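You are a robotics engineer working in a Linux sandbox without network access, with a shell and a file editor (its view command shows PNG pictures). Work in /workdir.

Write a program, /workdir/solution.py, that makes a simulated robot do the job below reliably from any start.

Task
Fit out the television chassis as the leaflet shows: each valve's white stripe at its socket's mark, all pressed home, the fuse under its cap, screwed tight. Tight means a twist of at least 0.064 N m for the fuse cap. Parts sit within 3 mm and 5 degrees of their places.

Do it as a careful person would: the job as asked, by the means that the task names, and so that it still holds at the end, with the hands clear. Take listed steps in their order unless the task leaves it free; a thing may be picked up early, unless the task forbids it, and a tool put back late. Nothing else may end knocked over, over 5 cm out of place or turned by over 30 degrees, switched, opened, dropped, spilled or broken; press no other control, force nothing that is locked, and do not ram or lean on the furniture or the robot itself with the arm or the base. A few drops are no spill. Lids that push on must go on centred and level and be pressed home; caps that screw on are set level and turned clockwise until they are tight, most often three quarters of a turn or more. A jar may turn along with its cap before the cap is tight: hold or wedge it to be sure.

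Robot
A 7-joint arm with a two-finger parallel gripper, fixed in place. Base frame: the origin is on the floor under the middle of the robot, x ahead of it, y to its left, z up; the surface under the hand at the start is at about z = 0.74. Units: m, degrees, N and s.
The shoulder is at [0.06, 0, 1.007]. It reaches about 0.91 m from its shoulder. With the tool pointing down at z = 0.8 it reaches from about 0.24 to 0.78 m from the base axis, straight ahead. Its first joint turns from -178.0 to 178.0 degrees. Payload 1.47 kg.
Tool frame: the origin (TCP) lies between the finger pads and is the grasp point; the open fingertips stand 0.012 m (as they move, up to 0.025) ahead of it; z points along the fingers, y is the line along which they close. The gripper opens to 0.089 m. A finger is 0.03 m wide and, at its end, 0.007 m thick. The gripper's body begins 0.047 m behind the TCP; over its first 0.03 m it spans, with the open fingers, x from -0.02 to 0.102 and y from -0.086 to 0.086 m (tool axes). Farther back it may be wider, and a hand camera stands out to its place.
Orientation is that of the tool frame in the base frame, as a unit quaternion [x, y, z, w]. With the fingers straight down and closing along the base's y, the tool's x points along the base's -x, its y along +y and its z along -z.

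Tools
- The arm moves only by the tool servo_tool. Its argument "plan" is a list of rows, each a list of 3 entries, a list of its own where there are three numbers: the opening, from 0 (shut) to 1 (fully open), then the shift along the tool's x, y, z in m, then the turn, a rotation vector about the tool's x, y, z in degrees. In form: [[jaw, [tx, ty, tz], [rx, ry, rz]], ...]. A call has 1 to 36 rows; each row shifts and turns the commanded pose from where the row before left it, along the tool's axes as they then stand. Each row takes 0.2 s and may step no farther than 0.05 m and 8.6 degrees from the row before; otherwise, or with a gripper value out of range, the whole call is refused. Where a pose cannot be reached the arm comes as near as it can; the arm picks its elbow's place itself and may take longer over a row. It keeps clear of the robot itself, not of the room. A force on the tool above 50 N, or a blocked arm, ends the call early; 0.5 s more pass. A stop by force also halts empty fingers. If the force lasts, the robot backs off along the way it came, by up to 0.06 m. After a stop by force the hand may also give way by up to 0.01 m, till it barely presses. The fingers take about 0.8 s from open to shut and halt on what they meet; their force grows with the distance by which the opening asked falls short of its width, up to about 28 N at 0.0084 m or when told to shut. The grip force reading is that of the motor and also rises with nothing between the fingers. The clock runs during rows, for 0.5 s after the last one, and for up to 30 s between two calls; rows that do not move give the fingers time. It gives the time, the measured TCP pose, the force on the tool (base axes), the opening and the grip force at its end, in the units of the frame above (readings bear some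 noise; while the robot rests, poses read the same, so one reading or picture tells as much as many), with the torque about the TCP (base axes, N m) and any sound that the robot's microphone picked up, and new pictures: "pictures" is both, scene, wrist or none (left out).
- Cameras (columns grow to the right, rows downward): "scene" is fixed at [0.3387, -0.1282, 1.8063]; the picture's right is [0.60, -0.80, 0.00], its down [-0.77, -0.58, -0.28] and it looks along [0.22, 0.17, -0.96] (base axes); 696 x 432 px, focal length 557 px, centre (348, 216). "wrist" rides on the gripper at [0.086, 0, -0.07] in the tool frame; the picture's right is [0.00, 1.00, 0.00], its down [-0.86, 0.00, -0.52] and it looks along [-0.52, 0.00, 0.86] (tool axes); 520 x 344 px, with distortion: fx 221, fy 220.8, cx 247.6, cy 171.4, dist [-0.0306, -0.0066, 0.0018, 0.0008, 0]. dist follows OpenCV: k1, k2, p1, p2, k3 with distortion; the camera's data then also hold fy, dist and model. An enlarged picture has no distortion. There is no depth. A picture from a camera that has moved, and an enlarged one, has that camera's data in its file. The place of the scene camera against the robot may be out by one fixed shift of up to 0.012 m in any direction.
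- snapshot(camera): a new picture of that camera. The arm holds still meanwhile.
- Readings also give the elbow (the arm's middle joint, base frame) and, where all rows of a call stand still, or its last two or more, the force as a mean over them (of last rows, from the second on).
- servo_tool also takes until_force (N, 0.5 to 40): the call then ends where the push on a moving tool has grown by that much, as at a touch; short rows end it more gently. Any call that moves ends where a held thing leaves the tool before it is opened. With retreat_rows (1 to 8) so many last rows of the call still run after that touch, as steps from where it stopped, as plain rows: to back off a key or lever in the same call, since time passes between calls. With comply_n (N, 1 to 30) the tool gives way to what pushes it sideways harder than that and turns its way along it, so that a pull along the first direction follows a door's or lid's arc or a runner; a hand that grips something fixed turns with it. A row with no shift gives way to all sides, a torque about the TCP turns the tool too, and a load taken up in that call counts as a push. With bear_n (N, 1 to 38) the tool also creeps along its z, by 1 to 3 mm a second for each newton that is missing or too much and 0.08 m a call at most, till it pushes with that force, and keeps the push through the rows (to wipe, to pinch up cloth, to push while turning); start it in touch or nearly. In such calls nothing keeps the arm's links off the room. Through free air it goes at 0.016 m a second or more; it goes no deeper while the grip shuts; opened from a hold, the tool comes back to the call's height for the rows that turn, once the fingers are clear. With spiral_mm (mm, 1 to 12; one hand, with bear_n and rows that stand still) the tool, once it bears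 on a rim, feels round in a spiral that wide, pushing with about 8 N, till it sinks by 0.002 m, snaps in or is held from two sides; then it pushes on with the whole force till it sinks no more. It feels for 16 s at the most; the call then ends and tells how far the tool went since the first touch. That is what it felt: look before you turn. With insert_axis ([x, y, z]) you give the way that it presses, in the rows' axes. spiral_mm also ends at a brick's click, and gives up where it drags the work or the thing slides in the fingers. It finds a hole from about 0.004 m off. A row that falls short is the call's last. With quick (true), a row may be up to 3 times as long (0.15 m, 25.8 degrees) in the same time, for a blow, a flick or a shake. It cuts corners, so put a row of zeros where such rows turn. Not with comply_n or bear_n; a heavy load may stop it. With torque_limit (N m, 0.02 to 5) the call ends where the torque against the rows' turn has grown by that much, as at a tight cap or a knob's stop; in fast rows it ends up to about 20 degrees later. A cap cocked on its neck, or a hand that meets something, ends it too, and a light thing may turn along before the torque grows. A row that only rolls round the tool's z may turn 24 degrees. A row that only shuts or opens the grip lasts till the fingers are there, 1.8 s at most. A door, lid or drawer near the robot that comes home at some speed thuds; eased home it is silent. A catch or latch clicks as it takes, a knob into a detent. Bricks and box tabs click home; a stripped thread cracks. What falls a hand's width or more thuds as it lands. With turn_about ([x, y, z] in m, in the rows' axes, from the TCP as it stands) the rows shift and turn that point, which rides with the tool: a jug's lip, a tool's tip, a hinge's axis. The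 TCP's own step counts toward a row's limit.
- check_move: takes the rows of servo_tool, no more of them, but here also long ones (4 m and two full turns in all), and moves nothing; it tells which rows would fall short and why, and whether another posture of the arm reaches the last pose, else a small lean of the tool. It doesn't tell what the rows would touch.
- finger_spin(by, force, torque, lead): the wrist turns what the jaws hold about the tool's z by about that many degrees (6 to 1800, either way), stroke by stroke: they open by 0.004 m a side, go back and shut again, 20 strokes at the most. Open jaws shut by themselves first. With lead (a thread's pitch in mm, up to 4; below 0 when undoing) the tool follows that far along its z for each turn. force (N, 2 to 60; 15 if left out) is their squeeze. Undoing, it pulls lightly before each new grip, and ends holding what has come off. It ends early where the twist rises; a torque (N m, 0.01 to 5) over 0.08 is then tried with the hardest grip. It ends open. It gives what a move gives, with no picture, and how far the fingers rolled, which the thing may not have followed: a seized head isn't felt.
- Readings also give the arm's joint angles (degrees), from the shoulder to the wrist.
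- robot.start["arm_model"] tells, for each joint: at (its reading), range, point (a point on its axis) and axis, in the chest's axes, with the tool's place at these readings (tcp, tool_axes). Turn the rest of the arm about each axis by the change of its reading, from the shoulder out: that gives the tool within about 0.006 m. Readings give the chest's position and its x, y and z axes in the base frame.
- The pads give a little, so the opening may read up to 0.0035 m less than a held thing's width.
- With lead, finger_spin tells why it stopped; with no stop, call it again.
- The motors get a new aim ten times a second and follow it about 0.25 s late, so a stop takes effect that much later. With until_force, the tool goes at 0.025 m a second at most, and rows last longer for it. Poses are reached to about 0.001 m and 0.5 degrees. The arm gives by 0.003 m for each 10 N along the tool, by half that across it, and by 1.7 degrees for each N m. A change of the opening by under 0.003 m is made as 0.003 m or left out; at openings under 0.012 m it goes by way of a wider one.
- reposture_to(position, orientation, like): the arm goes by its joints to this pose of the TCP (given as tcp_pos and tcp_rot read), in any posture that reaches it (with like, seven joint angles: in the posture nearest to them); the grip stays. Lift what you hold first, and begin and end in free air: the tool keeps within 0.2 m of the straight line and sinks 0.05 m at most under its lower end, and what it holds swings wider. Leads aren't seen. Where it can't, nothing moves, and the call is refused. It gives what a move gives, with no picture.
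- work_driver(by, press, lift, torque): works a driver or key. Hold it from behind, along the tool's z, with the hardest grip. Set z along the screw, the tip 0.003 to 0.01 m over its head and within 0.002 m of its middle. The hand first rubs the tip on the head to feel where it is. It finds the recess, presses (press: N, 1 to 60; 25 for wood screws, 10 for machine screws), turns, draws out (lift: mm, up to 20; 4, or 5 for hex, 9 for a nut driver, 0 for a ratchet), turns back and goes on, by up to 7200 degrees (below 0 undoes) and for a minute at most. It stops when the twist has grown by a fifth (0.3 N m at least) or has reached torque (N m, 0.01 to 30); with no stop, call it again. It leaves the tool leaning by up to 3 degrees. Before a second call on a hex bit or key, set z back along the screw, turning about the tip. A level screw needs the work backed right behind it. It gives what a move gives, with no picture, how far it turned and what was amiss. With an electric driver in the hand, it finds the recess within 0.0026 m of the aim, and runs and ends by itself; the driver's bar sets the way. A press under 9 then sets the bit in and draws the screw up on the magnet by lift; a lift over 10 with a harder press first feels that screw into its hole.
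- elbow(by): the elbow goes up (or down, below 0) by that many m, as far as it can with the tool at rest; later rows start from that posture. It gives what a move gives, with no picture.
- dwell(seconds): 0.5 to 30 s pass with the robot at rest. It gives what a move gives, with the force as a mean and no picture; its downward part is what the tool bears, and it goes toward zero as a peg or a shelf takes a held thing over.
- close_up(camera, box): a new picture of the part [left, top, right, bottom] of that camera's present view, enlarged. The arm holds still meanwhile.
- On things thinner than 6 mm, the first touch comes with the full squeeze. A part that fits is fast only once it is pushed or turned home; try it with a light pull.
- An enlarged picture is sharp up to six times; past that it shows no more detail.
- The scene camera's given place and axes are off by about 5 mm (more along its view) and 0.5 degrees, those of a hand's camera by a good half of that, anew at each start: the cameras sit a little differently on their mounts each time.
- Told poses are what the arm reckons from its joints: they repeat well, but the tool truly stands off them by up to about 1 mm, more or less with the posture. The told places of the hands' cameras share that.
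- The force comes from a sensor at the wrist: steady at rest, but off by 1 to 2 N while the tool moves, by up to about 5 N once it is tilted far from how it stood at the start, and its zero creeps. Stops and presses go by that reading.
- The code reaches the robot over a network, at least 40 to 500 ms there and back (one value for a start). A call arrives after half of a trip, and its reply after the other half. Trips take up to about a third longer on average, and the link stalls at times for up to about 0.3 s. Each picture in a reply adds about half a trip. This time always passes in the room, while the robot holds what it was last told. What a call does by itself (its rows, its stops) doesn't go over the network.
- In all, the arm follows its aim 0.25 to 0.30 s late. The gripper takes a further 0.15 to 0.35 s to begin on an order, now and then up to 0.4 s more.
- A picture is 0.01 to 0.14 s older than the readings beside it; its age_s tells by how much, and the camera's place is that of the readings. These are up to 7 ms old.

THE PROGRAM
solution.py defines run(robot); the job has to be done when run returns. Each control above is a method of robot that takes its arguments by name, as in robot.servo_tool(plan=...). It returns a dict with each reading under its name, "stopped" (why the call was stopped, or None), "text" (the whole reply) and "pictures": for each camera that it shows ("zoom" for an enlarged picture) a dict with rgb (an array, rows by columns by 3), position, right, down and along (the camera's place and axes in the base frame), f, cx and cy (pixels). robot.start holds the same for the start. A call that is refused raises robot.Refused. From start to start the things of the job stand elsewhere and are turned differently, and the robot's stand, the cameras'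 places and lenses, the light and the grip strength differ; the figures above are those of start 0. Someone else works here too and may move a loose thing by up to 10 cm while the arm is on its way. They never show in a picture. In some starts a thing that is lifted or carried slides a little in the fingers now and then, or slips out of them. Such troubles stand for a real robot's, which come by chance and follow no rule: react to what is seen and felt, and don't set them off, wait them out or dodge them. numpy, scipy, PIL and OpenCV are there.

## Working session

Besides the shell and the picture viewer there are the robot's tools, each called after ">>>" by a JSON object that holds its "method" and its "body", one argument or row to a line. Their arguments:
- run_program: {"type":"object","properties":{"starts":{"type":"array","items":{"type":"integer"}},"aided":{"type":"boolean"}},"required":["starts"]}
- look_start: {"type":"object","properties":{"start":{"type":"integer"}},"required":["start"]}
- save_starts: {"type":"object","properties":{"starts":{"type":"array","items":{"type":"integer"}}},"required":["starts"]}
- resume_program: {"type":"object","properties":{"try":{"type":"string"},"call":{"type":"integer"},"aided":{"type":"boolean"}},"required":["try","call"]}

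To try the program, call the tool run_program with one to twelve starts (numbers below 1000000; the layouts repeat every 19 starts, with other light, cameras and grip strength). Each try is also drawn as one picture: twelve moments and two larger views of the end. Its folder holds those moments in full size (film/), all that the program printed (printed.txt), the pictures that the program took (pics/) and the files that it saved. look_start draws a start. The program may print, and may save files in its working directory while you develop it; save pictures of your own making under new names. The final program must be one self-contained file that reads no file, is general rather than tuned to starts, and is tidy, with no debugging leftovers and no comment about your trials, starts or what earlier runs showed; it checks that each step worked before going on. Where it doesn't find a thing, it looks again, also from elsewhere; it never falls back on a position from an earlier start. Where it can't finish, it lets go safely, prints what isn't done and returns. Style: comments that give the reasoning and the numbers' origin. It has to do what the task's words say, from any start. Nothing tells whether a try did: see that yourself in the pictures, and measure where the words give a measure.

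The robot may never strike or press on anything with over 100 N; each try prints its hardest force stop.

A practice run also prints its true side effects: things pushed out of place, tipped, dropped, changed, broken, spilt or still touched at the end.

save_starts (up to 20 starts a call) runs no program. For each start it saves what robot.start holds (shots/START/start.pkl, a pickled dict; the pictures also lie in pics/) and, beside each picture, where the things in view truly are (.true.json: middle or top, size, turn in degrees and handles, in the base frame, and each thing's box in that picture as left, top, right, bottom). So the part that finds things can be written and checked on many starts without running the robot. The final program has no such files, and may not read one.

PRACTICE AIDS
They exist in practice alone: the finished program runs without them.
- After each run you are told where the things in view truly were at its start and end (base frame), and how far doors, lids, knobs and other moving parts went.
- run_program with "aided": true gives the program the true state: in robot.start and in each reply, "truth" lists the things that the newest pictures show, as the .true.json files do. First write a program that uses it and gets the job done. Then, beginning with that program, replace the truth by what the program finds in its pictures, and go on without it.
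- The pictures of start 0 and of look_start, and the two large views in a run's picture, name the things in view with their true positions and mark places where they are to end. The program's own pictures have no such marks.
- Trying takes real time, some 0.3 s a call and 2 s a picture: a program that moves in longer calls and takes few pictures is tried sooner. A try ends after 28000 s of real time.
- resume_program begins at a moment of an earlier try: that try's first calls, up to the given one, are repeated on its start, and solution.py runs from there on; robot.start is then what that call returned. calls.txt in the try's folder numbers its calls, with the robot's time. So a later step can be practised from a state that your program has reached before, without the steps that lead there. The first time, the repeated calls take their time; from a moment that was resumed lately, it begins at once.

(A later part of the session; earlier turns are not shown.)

```bash
cd /workdir; ls; ls dev src; wc -l src/*.py; cat build.sh; cat src/10_head.py
```

```text
build.sh
dev
pics
runs
shots
solution.py
src
start0
dev:
ba.py
ba2.py
base.py
col.pkl
col.py
data.py
e1.py
e2.py
e3.py
e4.py
e5.py
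e6.py
e7.py
e8.py
e9.py
fitdev.py
gt.py
m.png
m0.png
m1.png
m2.png
m3.png
meas.py
mont.py
par.sh
rect.py
sol.py
t1.py
t10.py
t11.py
t12.py
t13.py
t14.py
t15.py
t2.py
t3.py
t4.py
t5.py
t6.py
t7.py
t8.py
t9.py
tune.py
tv.py

src:
10_head.py
20_model.py
30_vision.py
40_bench.py
  180 src/10_head.py
  294 src/20_model.py
  283 src/30_vision.py
  303 src/40_bench.py
 1060 total
#!/bin/sh
cd /workdir; cat src/*.py > dev/sol.py
"""Fit out the television chassis in the order of its leaflet.

The program keeps a model of the bench: every fixture and part is a rigid shape with a pose.
Poses come from the wrist camera alone, by fitting the shapes' edges to several pictures.
Grasps and paths are checked against that model. Each part is looked at, picked up, looked at
in the hand, pressed home by force readings, and looked at again. A part that cannot go
straight to its place is first set down in a better pose.

Lengths are in metres and angles in degrees, except in the shape tables, which are in mm.
"""
import itertools

import cv2
import numpy as np
from scipy.ndimage import binary_dilation
from scipy.spatial.transform import Rotation

MM = 1e-3
X, Y, Z = np.eye(3)


class Trouble(Exception):
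    """A step did not work. The caller lets go safely, looks again and tries anew."""


# ---------------------------------------------------------------------------------------------
# Geometry
# ---------------------------------------------------------------------------------------------

def norm(v):
    return np.linalg.norm(v, axis=-1)


def unit(v):
    v = np.asarray(v, float)
    return v / np.maximum(norm(v), 1e-12)[..., None]


def dot(a, b):
    return np.einsum("...i,...i->...", a, b)


def cross(a, b):
    """Like np.cross, but several times faster on small arrays."""
    a, b = np.asarray(a), np.asarray(b)
    return a[..., [1, 2, 0]] * b[..., [2, 0, 1]] - a[..., [2, 0, 1]] * b[..., [1, 2, 0]]


def rotation(vector):
    """Rotation matrices of rotation vectors (radians)."""
    vector = np.asarray(vector, float)
    return Rotation.from_rotvec(vector.reshape(-1, 3)).as_matrix().reshape(vector.shape + (3,))


def rotation_vector(R):
    return Rotation.from_matrix(R.reshape(-1, 3, 3)).as_rotvec().reshape(R.shape[:-1])


def turn(axis, degrees):
    return rotation(np.radians(degrees)[..., None] * axis)


def swing(a, b):
    """The shortest rotation that takes the direction a to b."""
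    return rotation(unit(cross(a, b)) * np.radians(angle(a, b))[..., None])


def angle(a, b):
    return np.degrees(np.arccos(np.clip(dot(unit(a), unit(b)), -1, 1)))


def azimuth(v):
    return np.degrees(np.arctan2(v[..., 1], v[..., 0]))


def heading(degrees):
    return turn(Z, degrees)[..., 0]


def wrap(degrees):
    return (degrees + 180) % 360 - 180


def grid(*axes):
    """All combinations of the values, one to a row."""
    return np.stack(np.meshgrid(*axes, indexing="ij"), -1).reshape(-1, len(axes))


def pose(R, p):
    """4 x 4 poses from rotations and positions; batches broadcast."""
    R, p = np.asarray(R), np.asarray(p)
    T = np.zeros(np.broadcast_shapes(R.shape[:-2], p.shape[:-1]) + (4, 4))
    T[..., :3, :3], T[..., :3, 3], T[..., 3, 3] = R, p, 1
    return T


def shift(p):
    return pose(np.eye(3), p)


def inverse(T):
    R = np.swapaxes(T[..., :3, :3], -1, -2)
    return pose(R, -(R @ T[..., :3, 3:])[..., 0])


def apply(T, points):
    """Points (n, 3) under poses (..., 4, 4), giving (..., n, 3)."""
    return np.atleast_2d(points) @ np.swapaxes(T[..., :3, :3], -1, -2) + T[..., None, :3, 3]


def nudge(T, move, spin, about):
    """The pose T turned by the rotation vector spin about a point, then moved."""
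    R = rotation(spin)
    return pose(R, about + move - R @ about) @ T


class Solids:
    """A set of boxes and cylinders; each is a pose, three half sizes and a flag for round."""

    def __init__(self, poses, half, round_):
        self.poses = np.reshape(poses, (-1, 4, 4))
        self.half = np.reshape(half, (-1, 3))
        self.round = np.asarray(round_, bool)

    @staticmethod
    def join(sets):
        return Solids(*(np.concatenate(column) for column in
                        zip(*((s.poses, s.half, s.round) for s in sets))))

    def placed(self, T):
        return Solids(T @ self.poses, self.half, self.round)

    def only(self, keep):
        return Solids(self.poses[keep], self.half[keep], self.round[keep])

    def outlines(self):
        """Sixteen points round each solid, whose hull encloses it."""
        octagon = heading(np.arange(22.5, 360, 45)) * 1.08
        ring = np.where(self.round[:, None, None], octagon, np.sign(octagon))
        return apply(self.poses, np.concatenate([ring - Z, ring + Z], 1) * self.half[:, None])

    def distances(self, points):
        """Signed distance of each point (n, 3) from each solid, as (solids, n)."""
        local = np.abs(apply(inverse(self.poses), points))
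        over = local - self.half[:, None]
        over[self.round, :, :2] = (np.hypot(local[self.round, :, 0], local[self.round, :, 1])
                                   - self.half[self.round, :1])[..., None] * [1, 0] - [0, 1]
        outside = np.maximum(over, 0)
        deepest = np.maximum(np.maximum(over[..., 0], over[..., 1]), over[..., 2])
        return np.sqrt(dot(outside, outside)) + np.minimum(deepest, 0)

    def near(self, points, radius):
        return self.only(self.distances(points).min(1) < radius)

    def hide(self, points, eye, own=False):
        """Which points a solid hides from the eye. Solids are shrunk by 1 mm so that they do
        not hide their own faces. A shape's own solids only enclose it, so one that holds the
        point is looked through."""
        if not len(points) or not len(self.half):
            return np.zeros(len(points), bool)
        half = np.maximum(self.half - MM, 0.2 * MM)[:, None]
        back = inverse(self.poses)
        start = apply(back, points)
        ray = apply(back, eye) - start + 1e-12
        ends = (-half - start) / ray, (half - start) / ray
        enter, leave = np.minimum(*ends).max(-1), np.maximum(*ends).min(-1)
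        a, b = dot(ray[..., :2], ray[..., :2]), dot(ray[..., :2], start[..., :2])
        c = dot(start[..., :2], start[..., :2]) - half[..., 0] ** 2
        root = np.sqrt(np.maximum(b * b - a * c, 0))
        enter = np.where(self.round[:, None], np.maximum(enter, (-b - root) / a), enter)
        leave = np.where(self.round[:, None], np.minimum(leave, (-b + root) / a), leave)
        return ((0 < (enter if own else leave)) & (enter < leave) & (enter < 1)).any(0)

    def top(self, points, floor):
        """Height of the highest upright solid over each point, or floor where there is none."""
        local = np.abs(apply(inverse(self.poses), points))
        over = (local[..., :2] <= self.half[:, None, :2]).all(-1)
        return np.where(over, (self.poses[:, 2, 3] + self.half[:, 2])[:, None], floor).max(0)
```

```bash
cd /workdir; cat src/20_model.py
```

```text
# ---------------------------------------------------------------------------------------------
# The kit: colours and shapes
# ---------------------------------------------------------------------------------------------

# Mean and spread of log(red / green), log(blue / green) and log brightness, measured in
# pictures against the chassis's grey and the light nearby, so that cast and shadows drop out.
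# Shiny surfaces have several rows, as they mirror lamp, room or mat.
COLOURS = (
    ("table", (0.06, -0.075, 0.05), (0.022, 0.022, 0.15)),
    ("mat", (-0.29, -0.11, -0.65), (0.04, 0.03, 0.25)),
    ("wood", (0.20, -0.22, -0.03), (0.04, 0.05, 0.18)),
    ("chassis", (0.0, 0.0, 0.08), (0.012, 0.015, 0.15)),
    ("metal", (0.0, 0.095, 0.50), (0.025, 0.022, 0.30)),
    ("metal", (0.03, 0.075, 0.12), (0.028, 0.04, 0.18)),
    ("metal", (-0.07, 0.01, -0.35), (0.06, 0.04, 0.20)),
    ("mirror", (0.0, 0.09, -0.46), (0.025, 0.07, 0.20)),
    ("mirror", (-0.03, 0.11, -0.05), (0.02, 0.028, 0.36)),
    ("glass", (0.0, 0.07, -0.69), (0.028, 0.046, 0.37)),
    ("glass", (0.02, -0.04, -0.52), (0.03, 0.05, 0.36)),
    ("black", (0.02, 0.08, -0.85), (0.03, 0.04, 0.35)),
    ("brown", (0.45, -0.22, -0.57), (0.08, 0.11, 0.30)),
    ("red", (1.0, 0.02, -0.55), (0.18, 0.05, 0.25)),
    ("blue", (-0.29, 0.62, -0.33), (0.07, 0.08, 0.20)),
    ("cream", (0.07, -0.14, 0.33), (0.02, 0.025, 0.20)),
    ("gold", (0.23, -0.52, -0.12), (0.05, 0.09, 0.30)),
    ("white", (0.03, 0.02, 0.35), (0.025, 0.025, 0.20)),
)
COLOUR_NAMES = list(dict.fromkeys(row[0] for row in COLOURS))
GROUNDS = 4  # the first four colours are what parts lie on


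class Shape:
    """A rigid shape as the camera and the planner need it. Built in mm, kept in m.

    edges:  point, tangent, the normals of the two faces that meet there, and whether the edge
            is sharp (seen whenever one face is) or smooth (seen only as part of the outline)
    paint:  point, normal, area and colour of patches of the surface
    solids: boxes and cylinders that enclose it
    """
    FACETS = 32  # round things as 32-gons are true to 0.1 mm

    def __init__(self, spacing=4):
        self.spacing = spacing
        self.edges, self.paint = np.zeros((0, 13)), np.zeros((0, 8))
        self.solids = Solids([], [], [])

    def add_edges(self, points, tangent, face, other_face, sharp):
        columns = np.broadcast_arrays(points * MM, tangent, face, other_face)
        rows = np.concatenate(columns, -1).reshape(-1, 12)
        self.edges = np.r_[self.edges, np.c_[rows, np.full(len(rows), sharp)]]

    def add_paint(self, points, normal, area, colour):
        rows = np.concatenate(np.broadcast_arrays(points * MM, normal), -1).reshape(-1, 6)
        extra = [area / len(rows), COLOUR_NAMES.index(colour)]
        self.paint = np.r_[self.paint, np.c_[rows, np.tile(extra, (len(rows), 1))]]

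    def between(self, a, b, spacing):
        count = max(1, round(float(norm(np.subtract(b, a))) / spacing))
        return np.linspace(a, b, 2 * count + 1)[1::2]

    def solid(self, low, high, round_=False):
        low, high = np.array(low) * MM, np.array(high) * MM
        self.solids = Solids.join([self.solids,
                                   Solids(shift((low + high) / 2), (high - low) / 2, [round_])])
        return self

    def rod(self, radius, bottom, top, at=(0, 0)):
        return self.solid((at[0] - radius, at[1] - radius, bottom),
                          (at[0] + radius, at[1] + radius, top), True)

    def lathe(self, *profile, at=(0, 0)):
        """A surface of revolution. The profile runs outward and upward; each entry is radius,
        height, whether that ring is sharp, and the colour from there to the next ring."""
        def revolve(r, z, count, phase=0.0):
            return heading((np.arange(count) + phase) * 360 / count) * r + z * Z

        centre = np.array([*at, 0])
        rings = np.array([entry[:2] for entry in profile], float)
        slopes = unit(np.diff(rings, axis=0))
        normals = np.c_[slopes[:, 1], -slopes[:, 0]]
        for k, (r, z, sharp, colour) in enumerate(profile):
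            count = int(np.clip(2 * np.pi * r / 2.5, 12, self.FACETS))
            if r > 0 and sharp is not None:
                sides = normals[max(k - 1, 0)], normals[min(k, len(normals) - 1)]
                self.add_edges(centre + revolve(r, z, count), cross(Z, revolve(1, 0, count)),
                               revolve(*sides[0], count), revolve(*sides[1], count), sharp)
            if k == len(normals):
                break
            length = norm(rings[k + 1] - rings[k])
            if abs(slopes[k, 1]) > 0.3 and length > 2.5:
                for r, z in self.between(rings[k], rings[k + 1], self.spacing):
                    self.add_edges(centre + revolve(r, z, self.FACETS),
                                   revolve(*slopes[k], self.FACETS),
                                   revolve(*normals[k], self.FACETS, -0.5),
                                   revolve(*normals[k], self.FACETS, 0.5), False)
            if colour:
                bands = self.between(rings[k], rings[k + 1], 2 * self.spacing)
                for n, (r, z) in enumerate(bands):
                    count = 10 if r > 6 else 5
                    self.add_paint(centre + revolve(r, z, count, n / 2),
                                   revolve(*normals[k], count, n / 2),
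                                   2 * np.pi * r * length / len(bands), colour)
        return self

    def ring(self, radius, height, at=(0, 0)):
        """A circle drawn on a face that looks up."""
        return self.lathe((radius, height, True, None), (0, height, None, None), at=at)

    def label(self, low, high, height):
        """A rectangle drawn on a face that looks up."""
        corners = [np.array([x, y, height]) for x, y in
                   (low, (high[0], low[1]), high, (low[0], high[1]))]
        for a, b in zip(corners, corners[1:] + corners[:1]):
            self.add_edges(self.between(a, b, 2), unit(b - a), Z, Z, True)
        return self

    def box(self, low, high, colour=None, bevel=0.0, sharp=True):
        """A box; the outline of a bevelled one lies a little inside its corners."""
        centre, half = np.add(low, high) / 2, np.subtract(high, low) / 2
        for along, u, v in ((X, Y, Z), (Y, Z, X), (Z, X, Y)):
            for a, b in itertools.product((u, -u), (v, -v)):
                middle, reach = centre + (a + b) * (half - 0.2 * bevel), along * (half - bevel)
                self.add_edges(self.between(middle - reach, middle + reach, self.spacing),
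                               along, a, b, sharp)
            spots = [self.between(-w * half, w * half, 2 * self.spacing) for w in (u, v)]
            for face in (along, -along) if colour else ():
                self.add_paint(centre + face * half + spots[0][:, None] + spots[1], face,
                               4 * (u @ half) * (v @ half), colour)
        return self.solid(low, high)


def valve(base, radius, shoulder, top):
    """A valve; height 0 is the underside of its base, below which the spigot reaches 12 mm."""
    glass = [(13.5, 21, None, "glass"), (radius, 28, False, "glass")] if radius > 15 else \
        [(radius, 21, None, "glass")]
    return (Shape()
            .lathe((0, 0, None, None), (14.3, 0, True, base), (14.3, 20, True, None),
                   (13.5, 21, None, None))
            .lathe(*glass, (radius - 0.2, shoulder, False, "mirror"),
                   (0.82 * radius, top - 3.4, False, "mirror"),
                   (0.4 * radius, top, False, "mirror"), (0, top, None, None))
            .rod(4, -12, 0).rod(14.5, 0, 21).rod(radius, 25 if radius > 15 else 21, top - 3)
            .rod(0.8 * radius, top - 3, top))


def cup(colour, radius, height, chamfer, bore, hole=0):
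    """A cap or can, open below, perhaps with a hole in its top."""
    return (Shape(min(4, height / 6))
            .lathe((0, 0, None, None), (bore, 0, True, colour), (radius, 0, True, colour),
                   (radius, height - chamfer, False, colour),
                   (radius - chamfer, height, True, colour), (hole, height, True, None))
            .rod(radius, 0, height))


def selector():
    shape = Shape(3).box((-7, -14, 0), (7, 14, 20), "blue", 2, False)
    for pin in ((0, -8), (0, 8)):
        shape.rod(2, -10, 0, pin).lathe((0, -10, None, None), (1.2, -10, False, None),
                                        (2, -8.8, False, "gold"), (2, 0, None, None), at=pin)
    return shape


class Kind:
    """A kind of part.

    span:    heights on its axis between which the fingers may hold it
    width:   what the closed fingers then measure
    mouth:   how far above its home it first meets its seat
    push:    the force that seats it (N): a fifth or more above that at which it snaps in
    """

    def __init__(self, name, shape, count, span, width, mouth, push):
        self.name, self.shape, self.count, self.push = name, shape, count, push
        self.span, self.width, self.mouth = np.array(span) * MM, width * MM, mouth * MM
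        solids = shape.solids
        self.bottom = (solids.poses[:, 2, 3] - solids.half[:, 2]).min()
        self.top = (solids.poses[:, 2, 3] + solids.half[:, 2]).max()
        self.middle = (self.bottom + self.top) / 2 * Z
        self.size = np.hypot((self.top - self.bottom) / 2, solids.half[:, :2].max())


# Sizes are measured in close-ups; heights of seats and snap forces by touch.
TALL = Kind("tall valve", valve("brown", 14.5, 68, 77), 2, (22, 68), 29, 12, 27)
SHORT = Kind("short valve", valve("black", 13.5, 46, 55), 4, (2, 46), 28.5, 12, 27)
FAT = Kind("fat valve", valve("red", 19, 68, 77.5).rod(4, 77, 86).lathe(
    (4, 78, None, "white"), (4, 86, True, "white"), (0, 86, None, None)), 1, (28, 68), 38, 12, 27)
CAN = Kind("screening can", cup("metal", 18.7, 73, 1.6, 18, hole=7.8), 4, (2, 71), 38, 66, 20)
TOP_CAP = Kind("top cap", cup("white", 9, 16, 1, 5.2), 1, (0, 14.5), 18, 9.3, 15)
FUSE_CAP = Kind("fuse cap", cup("red", 10.9, 22, 0.7, 8.2), 1, (0, 20.5), 22, 15, 3)
KNOB = Kind("knob", Shape(3).lathe(
    (0, 0, None, None), (3.5, 0, True, "cream"), (15, 0, True, "cream"),
    (15, 16, False, "cream"), (14.2, 17, True, "cream"), (7, 19.5, True, "gold"),
    (0, 19.5, None, None)).rod(15, 0, 17).rod(10, 17, 19), 2, (0, 16), 30, 14, 22)
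FUSE = Kind("fuse", Shape(2).lathe(
    (0, 0, None, "white"), (3.15, 0, True, "white"), (3.15, 32, True, "white"),
    (0, 32, None, None)).rod(3.15, 0, 32), 1, (0, 32), 6.3, 22, 4)
SELECTOR = Kind("voltage selector", selector(), 1, (1.5, 18.5), 28, 10, 22)
VALVES = (TALL, FAT, SHORT)
KINDS = (*VALVES, CAN, TOP_CAP, FUSE_CAP, KNOB, FUSE, SELECTOR)

# The chassis's frame: the middle of its top, x toward the back row, so that the marks lie
# toward -x of their sockets. Seats are (x, y, height of the seated part's underside).
SEATS = {
    TALL: [(66, -145, 12), (66, -79, 12)],
    FAT: [(66, 7, 12)],
    SHORT: [(-2, y, 12) for y in (-145, -79, -11, 57)],
    CAN: [(-2, y, 1.5) for y in (-145, -79, -11, 57)],
    TOP_CAP: [(66, 7, 88.9)],
    SELECTOR: [(-66, 57, 11)],
    FUSE: [(-55, 132, 1)],
    FUSE_CAP: [(-55, 132, 15.3)],
    KNOB: [(-66, -138, 3.5), (-66, -63, 3.5)],
}
CHASSIS_HEIGHT, MAT_HEIGHT, WOOD_HEIGHT = 37 * MM, 8 * MM, 14 * MM
RACK_HOLES = grid((-95, -31, 33, 97), (-35, 35), [0])
FUSE_HOLES = grid((-31, 31), [0], [-14])  # the block has one; which end is not known beforehand


def chassis_shape():
    shape = Shape(15).box((-95, -167, -37), (95, 167, 0), bevel=2.5, sharp=False)
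    shape.box((35, 82, 0), (75, 157, 57.5)).solid((20, 97, 0), (90, 142, 50))  # transformer
    shape.spacing = 4
    for kind, colour in ((TALL, "brown"), (FAT, "red"), (SHORT, "black")):
        for x, y, _ in SEATS[kind]:
            shape.rod(16, 0, 12, (x, y)).lathe(
                (16.1, 0, True, colour), (16.1, 11, False, None), (15, 12, None, colour),
                (5.5, 12, None, None), at=(x, y))
            shape.label((x - 15, y - 1.7), (x - 10.6, y + 1.7), 12.2)
            shape.label((x - 27.5, y - 1.6), (x - 19.4, y + 1.6), 0.2)
    x, y, _ = SEATS[SELECTOR][0]
    shape.box((x - 11, y - 18, 0), (x + 11, y + 18, 11))
    shape.ring(2.3, 11, (x, y - 8)).ring(2.3, 11, (x, y + 8))
    at = SEATS[FUSE][0][:2]
    shape.rod(11, 0, 17, at).rod(7.3, 17, 23, at).ring(3.55, 20.8, at).lathe(
        (11, 0, True, "black"), (11, 15.8, False, "black"), (7.3, 15.8, None, None), at=at)
    for x, y, _ in SEATS[KNOB]:
        shape.rod(8, 0, 3, (x, y)).rod(3, 3, 17, (x, y)).lathe(
            (3, 4, None, None), (3, 14, None, None), at=(x, y))
    for x, y in grid((-88, -40, 32), (-158, -110, -45, 25, 85)):
        shape.add_paint(np.array([x, y, 0]), Z, 800, "chassis")
    return shape


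def rack_shape():
    shape = Shape(10).box((-125, -65, -14), (125, 65, 0))
    for hole in RACK_HOLES:
        shape.ring(10.25, 0, hole[:2])
    return shape


CHASSIS, RACK = chassis_shape(), rack_shape()
MAT = Shape(20).box((-135, -365, -8), (135, 365, 0))
BLOCK = Shape(6).box((-50, -23, -14), (50, 23, 0))
TABLE = Shape().solid((-450, -1200, -100), (800, 1200, 0))
# The leaflet is an A3 board on a wedge. Its frame: the middle of its lower edge, x up along the board.
LEAFLET = Shape(15).box((0, -210, -3), (300, 210, 0)).solid((0, -210, -250), (300, 210, 0))
LEAFLET_SLOPE = 60
LEAFLET_CORNERS = np.array([(x, y, z) for x, z in ((0, 0), (300, 0), (95, -165))
                            for y in (-212, 212)]) * MM


class Body:
    """A shape at a pose. For a part, kind is set, and seat once it has been put there."""

    def __init__(self, shape, T, kind=None):
        self.shape, self.T, self.kind = shape, T, kind
        self.seat = None

    @property
    def axis(self):
        return self.T[:3, 2]

    @property
    def middle(self):
        return apply(self.T, self.kind.middle if self.kind else np.zeros(3))[0]

    @property
    def solids(self):
        return self.shape.solids.placed(self.T)

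    def flipped(self):
        """The same part with its ends exchanged."""
        centre = np.average(self.shape.paint[:, 2], weights=self.shape.paint[:, 6])
        return part_at(self.kind, self.T @ pose(turn(Y, 180), 2 * centre * Z))


def part_at(kind, T):
    return Body(kind.shape, T, kind)


def solids_of(bodies):
    return Solids.join([TABLE.solids.only([])] + [body.solids for body in bodies])
```

```bash
cd /workdir; cat src/30_vision.py
```

```text
# ---------------------------------------------------------------------------------------------
# Seeing: pictures, and shapes fitted to them
# ---------------------------------------------------------------------------------------------

class Optics:
    """What all pictures share: the error of the camera's mount (a shift and a rotation vector
    in the camera's axes), the hue of the chassis's grey, the colours against that, and the
    bodies that carry each ground colour, once they are known."""

    def __init__(self):
        self.mount = np.zeros(6)
        self.grey = np.zeros(2)
        self.colours = np.array([row[1:] for row in COLOURS], np.float32)
        self.grounds = {}


class View:
    """An enlarged (and so undistorted) wrist picture; in_front holds the hand's own solids."""

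    def __init__(self, picture, optics, in_front):
        self.optics, self.in_front = optics, in_front
        self.size = np.array(np.shape(picture["rgb"])[1::-1]) // 2 * 2
        self.rgb = np.asarray(picture["rgb"])[:self.size[1], :self.size[0]]
        self.f = picture["f"]
        self.centre = np.array([picture["cx"], picture["cy"]]) - 0.5  # pixel centres are whole
        self.told_eye = np.array(picture["position"])
        self.told_axes = np.array([picture["right"], picture["down"], picture["along"]])
        self.contrast = self.shares = None
        self.remount()
        self.ignore([])

    def remount(self):
        self.eye = self.told_eye + self.optics.mount[:3] @ self.told_axes
        self.axes = rotation(self.optics.mount[3:]).T @ self.told_axes

    def project(self, points):
        local = (points - self.eye) @ self.axes.T
        return self.centre + self.f * local[..., :2] / np.maximum(local[..., 2:], MM)

    def on_plane(self, pixels, height):
        ray = np.c_[(pixels - self.centre) / self.f, np.ones(len(pixels))] @ self.axes
        return self.eye + ray * (height - self.eye[2]) / np.minimum(ray[:, 2:], -0.01)

    def shows(self, points, border=3):
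        pixels = self.project(points)
        return ((pixels > border) & (pixels < self.size - border)).all(-1)

    def sample(self, image, pixels):
        """Values of an image of this view's size at pixels (rows, columns, 2)."""
        return cv2.remap(image, pixels.astype(np.float32), None, cv2.INTER_LINEAR,
                         borderMode=cv2.BORDER_REPLICATE)

    def gradients(self):
        """Products gxx, gxy, gyy of the colour's gradient against the brightness nearby, in
        units of a weak edge: three times the grain, or 2 % a pixel. The offset of 20 keeps the
        grain of dark parts from counting."""
        if self.contrast is None:
            image = cv2.GaussianBlur(self.rgb.astype(np.float32), (0, 0), 0.9)
            level = cv2.blur(cv2.blur(image, (9, 9)), (9, 9)) + 20
            gx, gy = (cv2.Sobel(image, -1, *order, scale=1 / 8) / level
                      for order in ((1, 0), (0, 1)))
            products = np.dstack([dot(gx, gx), dot(gx, gy), dot(gy, gy)])
            grain = np.median(products[::4, ::4, 0] + products[::4, ::4, 2])
            self.contrast = products / np.float32(max(9 * grain, 0.02 ** 2))
        return self.contrast

    def hues(self):
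        """log(red / green), log(blue / green) and log brightness, at half the resolution."""
        small = cv2.resize(self.rgb.astype(np.float32), None, fx=0.5, fy=0.5,
                           interpolation=cv2.INTER_AREA)
        r, g, b = np.moveaxis(np.log(cv2.GaussianBlur(small, (0, 0), 0.6) + 4), -1, 0)
        grey = self.optics.grey
        return np.dstack([r - g - grey[0], b - g - grey[1], (r + g + b) / 3]).astype(np.float32)

    def cover(self, outlines):
        """A half-resolution mask of where the hulls of these sets of points show."""
        mask = np.zeros(self.size[::-1] // 2, np.uint8)
        for outline in outlines:
            if ((outline - self.eye) @ self.axes[2]).max() > 0.02:
                corners = np.clip(self.project(outline) / 2, -5000, 5000).astype(np.int32)
                cv2.fillConvexPoly(mask, cv2.convexHull(corners), 1)
        return mask > 0

    def possible_grounds(self):
        """For each ground colour, a mask of where it may show, with two pixels to spare."""
        masks = [np.ones(self.size[::-1] // 2, bool)] * GROUNDS
        for name, bodies in self.optics.grounds.items():
            mask = self.cover(body.solids.outlines()[0] for body in bodies)
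            masks[COLOUR_NAMES.index(name)] = binary_dilation(mask, iterations=2)
            if name == "mat":
                masks[COLOUR_NAMES.index("table")] = binary_dilation(~mask, iterations=2)
        return masks

    def features(self, possible):
        """The hues, with brightness taken against the light that falls on the ground nearby."""
        hues = self.hues()
        light = weight = 0
        for (mean, spread), where in zip(self.optics.colours[:GROUNDS], possible):
            off = (hues[..., :2] - mean[:2]) / spread[:2]
            match = np.exp(-dot(off, off) / 4) * where + np.float32(1e-4)
            light, weight = light + match * (hues[..., 2] - mean[2]), weight + match
        blur = 0.1 * self.f / 2 / 4  # a tenth of a radian: some 3 cm on the bench
        both = cv2.resize(np.dstack([light, weight]), None, fx=0.25, fy=0.25,
                          interpolation=cv2.INTER_AREA)
        both = cv2.resize(cv2.GaussianBlur(both, (0, 0), blur), hues.shape[1::-1])
        hues[..., 2] -= both[..., 0] / both[..., 1]
        return hues

    def colour_shares(self):
        """For each pixel and colour, its chance (0 to 255). A part's colour competes only with
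        the ground's, since parts share their colours; a ground colour competes with all."""
        if self.shares is None:
            possible = self.possible_grounds()
            features = self.features(possible)
            likely = np.zeros(features.shape[:2] + (len(COLOUR_NAMES),), np.float32)
            for (name, *_), (mean, spread) in zip(COLOURS, self.optics.colours):
                off = (features - mean) / spread
                density = (1 + dot(off, off) / 6) ** -4.5 / spread.prod()  # Student's t
                likely[..., COLOUR_NAMES.index(name)] += density
            likely[..., :GROUNDS] *= np.dstack(possible)
            rivals = likely + likely[..., :GROUNDS].sum(-1, keepdims=True) + 12  # 12: any colour
            rivals[..., :GROUNDS] = likely.sum(-1, keepdims=True) + 12
            self.shares = (255 * likely / rivals).astype(np.uint8)
        return self.shares

    def cells(self, points):
        """Row and column of points in the half-resolution images."""
        pixels = ((self.project(points) + 0.5) / 2).astype(int)
        pixels = np.clip(pixels, 0, self.size // 2 - 1)
        return pixels[..., 1], pixels[..., 0]

    def ignore(self, outlines):
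        """Let the colours of known things, and of the hand, not count in a search."""
        self.counts = ~self.cover([*outlines, *self.in_front.outlines()])

    def sees(self, points, solids):
        """Which points lie in the picture with nothing in front of them."""
        seen = self.shows(points)
        if seen.any():
            solids = Solids.join([solids, self.in_front])
            centre = points[seen].mean(0)
            radius = norm(points[seen] - centre).max() + 0.02
            solids = solids.near(np.linspace(centre, self.eye, 12), radius)
            seen[seen] = ~solids.hide(points[seen], self.eye)
        return seen


def visible_edges(body, view, others):
    """Indices of the body's edge points that the view shows."""
    edges, eye = body.shape.edges, apply(inverse(body.T), view.eye)[0]
    rays = unit(eye - edges[:, :3])
    first, second = dot(rays, edges[:, 6:9]), dot(rays, edges[:, 9:12])
    drawn = np.where(edges[:, 12] > 0, np.maximum(first, second) > 0.1, first * second < 0)
    chosen = np.flatnonzero(drawn & (np.abs(dot(rays, edges[:, 3:6])) < 0.95))
    chosen = chosen[view.sees(apply(body.T, edges[chosen, :3]), others)]
    if len(body.shape.solids.half) > 1:
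        chosen = chosen[~body.shape.solids.hide(edges[chosen, :3], eye, own=True)]
    return chosen


def match_edges(body, view, chosen, spread):
    """Search the picture across each edge point for an edge that runs the same way.

    Returns the points, the directions searched, the offsets found along them and their
    support (0 to 1). Edges near the expected place count more, by a bell of that spread.
    """
    edges = body.shape.edges[chosen]
    points = apply(body.T, edges[:, :3])
    tangents = edges[:, 3:6] @ body.T[:3, :3].T
    across = unit(cross(points - view.eye, tangents))
    pixels = view.project(points)
    normal = unit(view.project(points + 0.1 * MM * tangents) - pixels)[:, ::-1] * [-1, 1]
    scale = dot(view.project(points + 0.1 * MM * across) - pixels, normal) / (0.1 * MM)
    spread = np.maximum(spread * np.abs(scale), 0.7)[:, None]  # now in pixels
    reach = int(min(2.5 * spread.max() + 2, 45))
    steps = np.arange(-reach, reach + 1.0)
    g = view.sample(view.gradients(), pixels[:, None] + steps[:, None] * normal[:, None])
    nx, ny = normal[:, :1], normal[:, 1:]
    power = np.maximum(g[..., 0] * nx * nx + 2 * g[..., 1] * nx * ny + g[..., 2] * ny * ny, 0)
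    strength = np.sqrt(power)
    aligned = np.maximum(power - 3 * (g[..., 0] + g[..., 2] - power), 0)[:, 1:-1]
    before, here, after = strength[:, :-2], strength[:, 1:-1], strength[:, 2:]
    peak = (here > before) & (here >= after)
    where = steps[1:-1] + peak * (after - before) / np.maximum(4 * here - 2 * (before + after), 1e-6)
    weight = peak * aligned / (aligned + 1) * np.exp(-0.5 * (where / spread) ** 2)
    pull = weight * np.sqrt(here)  # between two edges, lean toward the stronger
    offsets = dot(pull, where) / (pull.sum(1) + 1e-9) / scale
    return points, across, offsets, weight.max(1)


def fit(body, views, others, spreads, free=None, with_mount=False):
    """Move the body till its edges lie on those of the pictures, from coarse to fine (mm).

    free: rows (move, spin) that span the motions allowed; all six if left out.
    with_mount: also correct the camera's mount, which needs views from all round.
    """
    free = np.eye(6) if free is None else np.array(free, float)
    count = len(free) + 6 * with_mount
    arm = max(0.015, body.shape.solids.half.max())
    damping = 0.3 * np.r_[free ** 2 @ np.repeat([1, arm ** 2], 3), np.repeat([0.03, 0.002], 3)]
    for step, spread in enumerate(spreads):
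        if step % 3 == 0:
            chosen = [visible_edges(body, view, others) for view in views]
        normal, pull = np.diag(damping[:count]), np.zeros(count)
        for view, indices in zip(views, chosen):
            if len(indices):
                points, across, offsets, weights = match_edges(body, view, indices, spread * MM)
                J = np.c_[across, cross(points - body.middle, across)] @ free.T
                if with_mount:
                    J = np.c_[J, -across @ view.axes.T,
                              -cross(points - view.eye, across) @ view.axes.T]
                normal += (J.T * weights) @ J
                pull += (J.T * weights) @ offsets
        # Soft matches pull only part of the way, so each step is lengthened.
        change = 1.4 * np.linalg.solve(normal, pull)
        motion = change[:len(free)] @ free
        body.T = nudge(body.T, motion[:3], motion[3:], body.middle)
        if with_mount:
            views[0].optics.mount += change[-6:]
            for view in views:
                view.remount()
    return body


def edge_support(body, views, others, spread=0.5):
    """The support of every edge point that the views show."""
    found = [match_edges(body, view, chosen, spread * MM)[3] for view in views
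             for chosen in [visible_edges(body, view, others)] if len(chosen)]
    return np.concatenate(found) if found else np.zeros(1)


def colour_match(shape, poses, views):
    """For each pose, the share of the shape's picture that has the right colour, less a part
    for such colour 4 mm outside its outline. Patches that do not count weigh a
    little against it, so that a glimpse is not taken for a match."""
    paint, edges = shape.paint, shape.edges[::len(shape.edges) // 130 * 2 + 1]
    colours = paint[:, 7].astype(int)
    outward, own = edges[:, 6:9] + edges[:, 9:12], np.unique(colours)
    centres = apply(poses, paint[:, :3].mean(0))[:, 0]
    sums = np.zeros((4, len(poses)))

    def add(row, which, points, weights, values):
        points = (poses[which, :3, :3] @ points[..., None])[..., 0] + poses[which, :3, 3]
        cells = view.cells(points)
        counts = view.counts[cells] * view.shows(points)
        sums[row] += np.bincount(which, weights * counts * values(cells) / 255, len(poses))
        sums[row + 1] += np.bincount(which, weights * (0.15 + 0.85 * counts), len(poses))

    for view in views:
        shown = np.flatnonzero(view.shows(centres, 10))
        for some in np.array_split(shown, len(shown) // 3000 + 1) if len(shown) else ():
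            shares = view.colour_shares()
            toward = (unit(view.eye - centres[some])[:, None] @ poses[some, :3, :3])[:, 0]
            facing = toward @ paint[:, 3:6].T
            rows, spots = np.nonzero(facing > 0.25)
            add(0, some[rows], paint[spots, :3], facing[rows, spots] * paint[spots, 6],
                lambda cells: shares[(*cells, colours[spots])])
            rows, spots = np.nonzero((toward @ edges[:, 6:9].T) * (toward @ edges[:, 9:12].T) < 0.04)
            aside = cross(cross(toward[rows], outward[spots]), toward[rows])
            add(2, some[rows], edges[spots, :3] + 4 * MM * unit(aside), 1,
                lambda cells: shares[cells][:, own].max(1))
    inside, outside = sums[::2] / np.maximum(sums[1::2], 1e-9)
    return inside * (1 - 0.7 * outside)


def mosaic(views, points, colours, unseen=0.0):
    """How far each point looks like one of the colours, as a mean over the views."""
    numbers = [COLOUR_NAMES.index(colour) for colour in colours]
    total, count = np.full(len(points), 1e-9 * unseen), np.full(len(points), 1e-9)
    for view in views:
        shown = np.flatnonzero(view.shows(points))
        shown = shown[view.counts[view.cells(points[shown])]]
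        shares = view.colour_shares()[view.cells(points[shown])]
        total[shown] += np.minimum(shares[:, numbers].sum(1) / 255, 1)
        count[shown] += 1
    return total / count


def median_hue(views, points):
    return np.median(np.concatenate([view.hues()[view.cells(points[view.shows(points)])][:, :2]
                                     for view in views]), axis=0)
```

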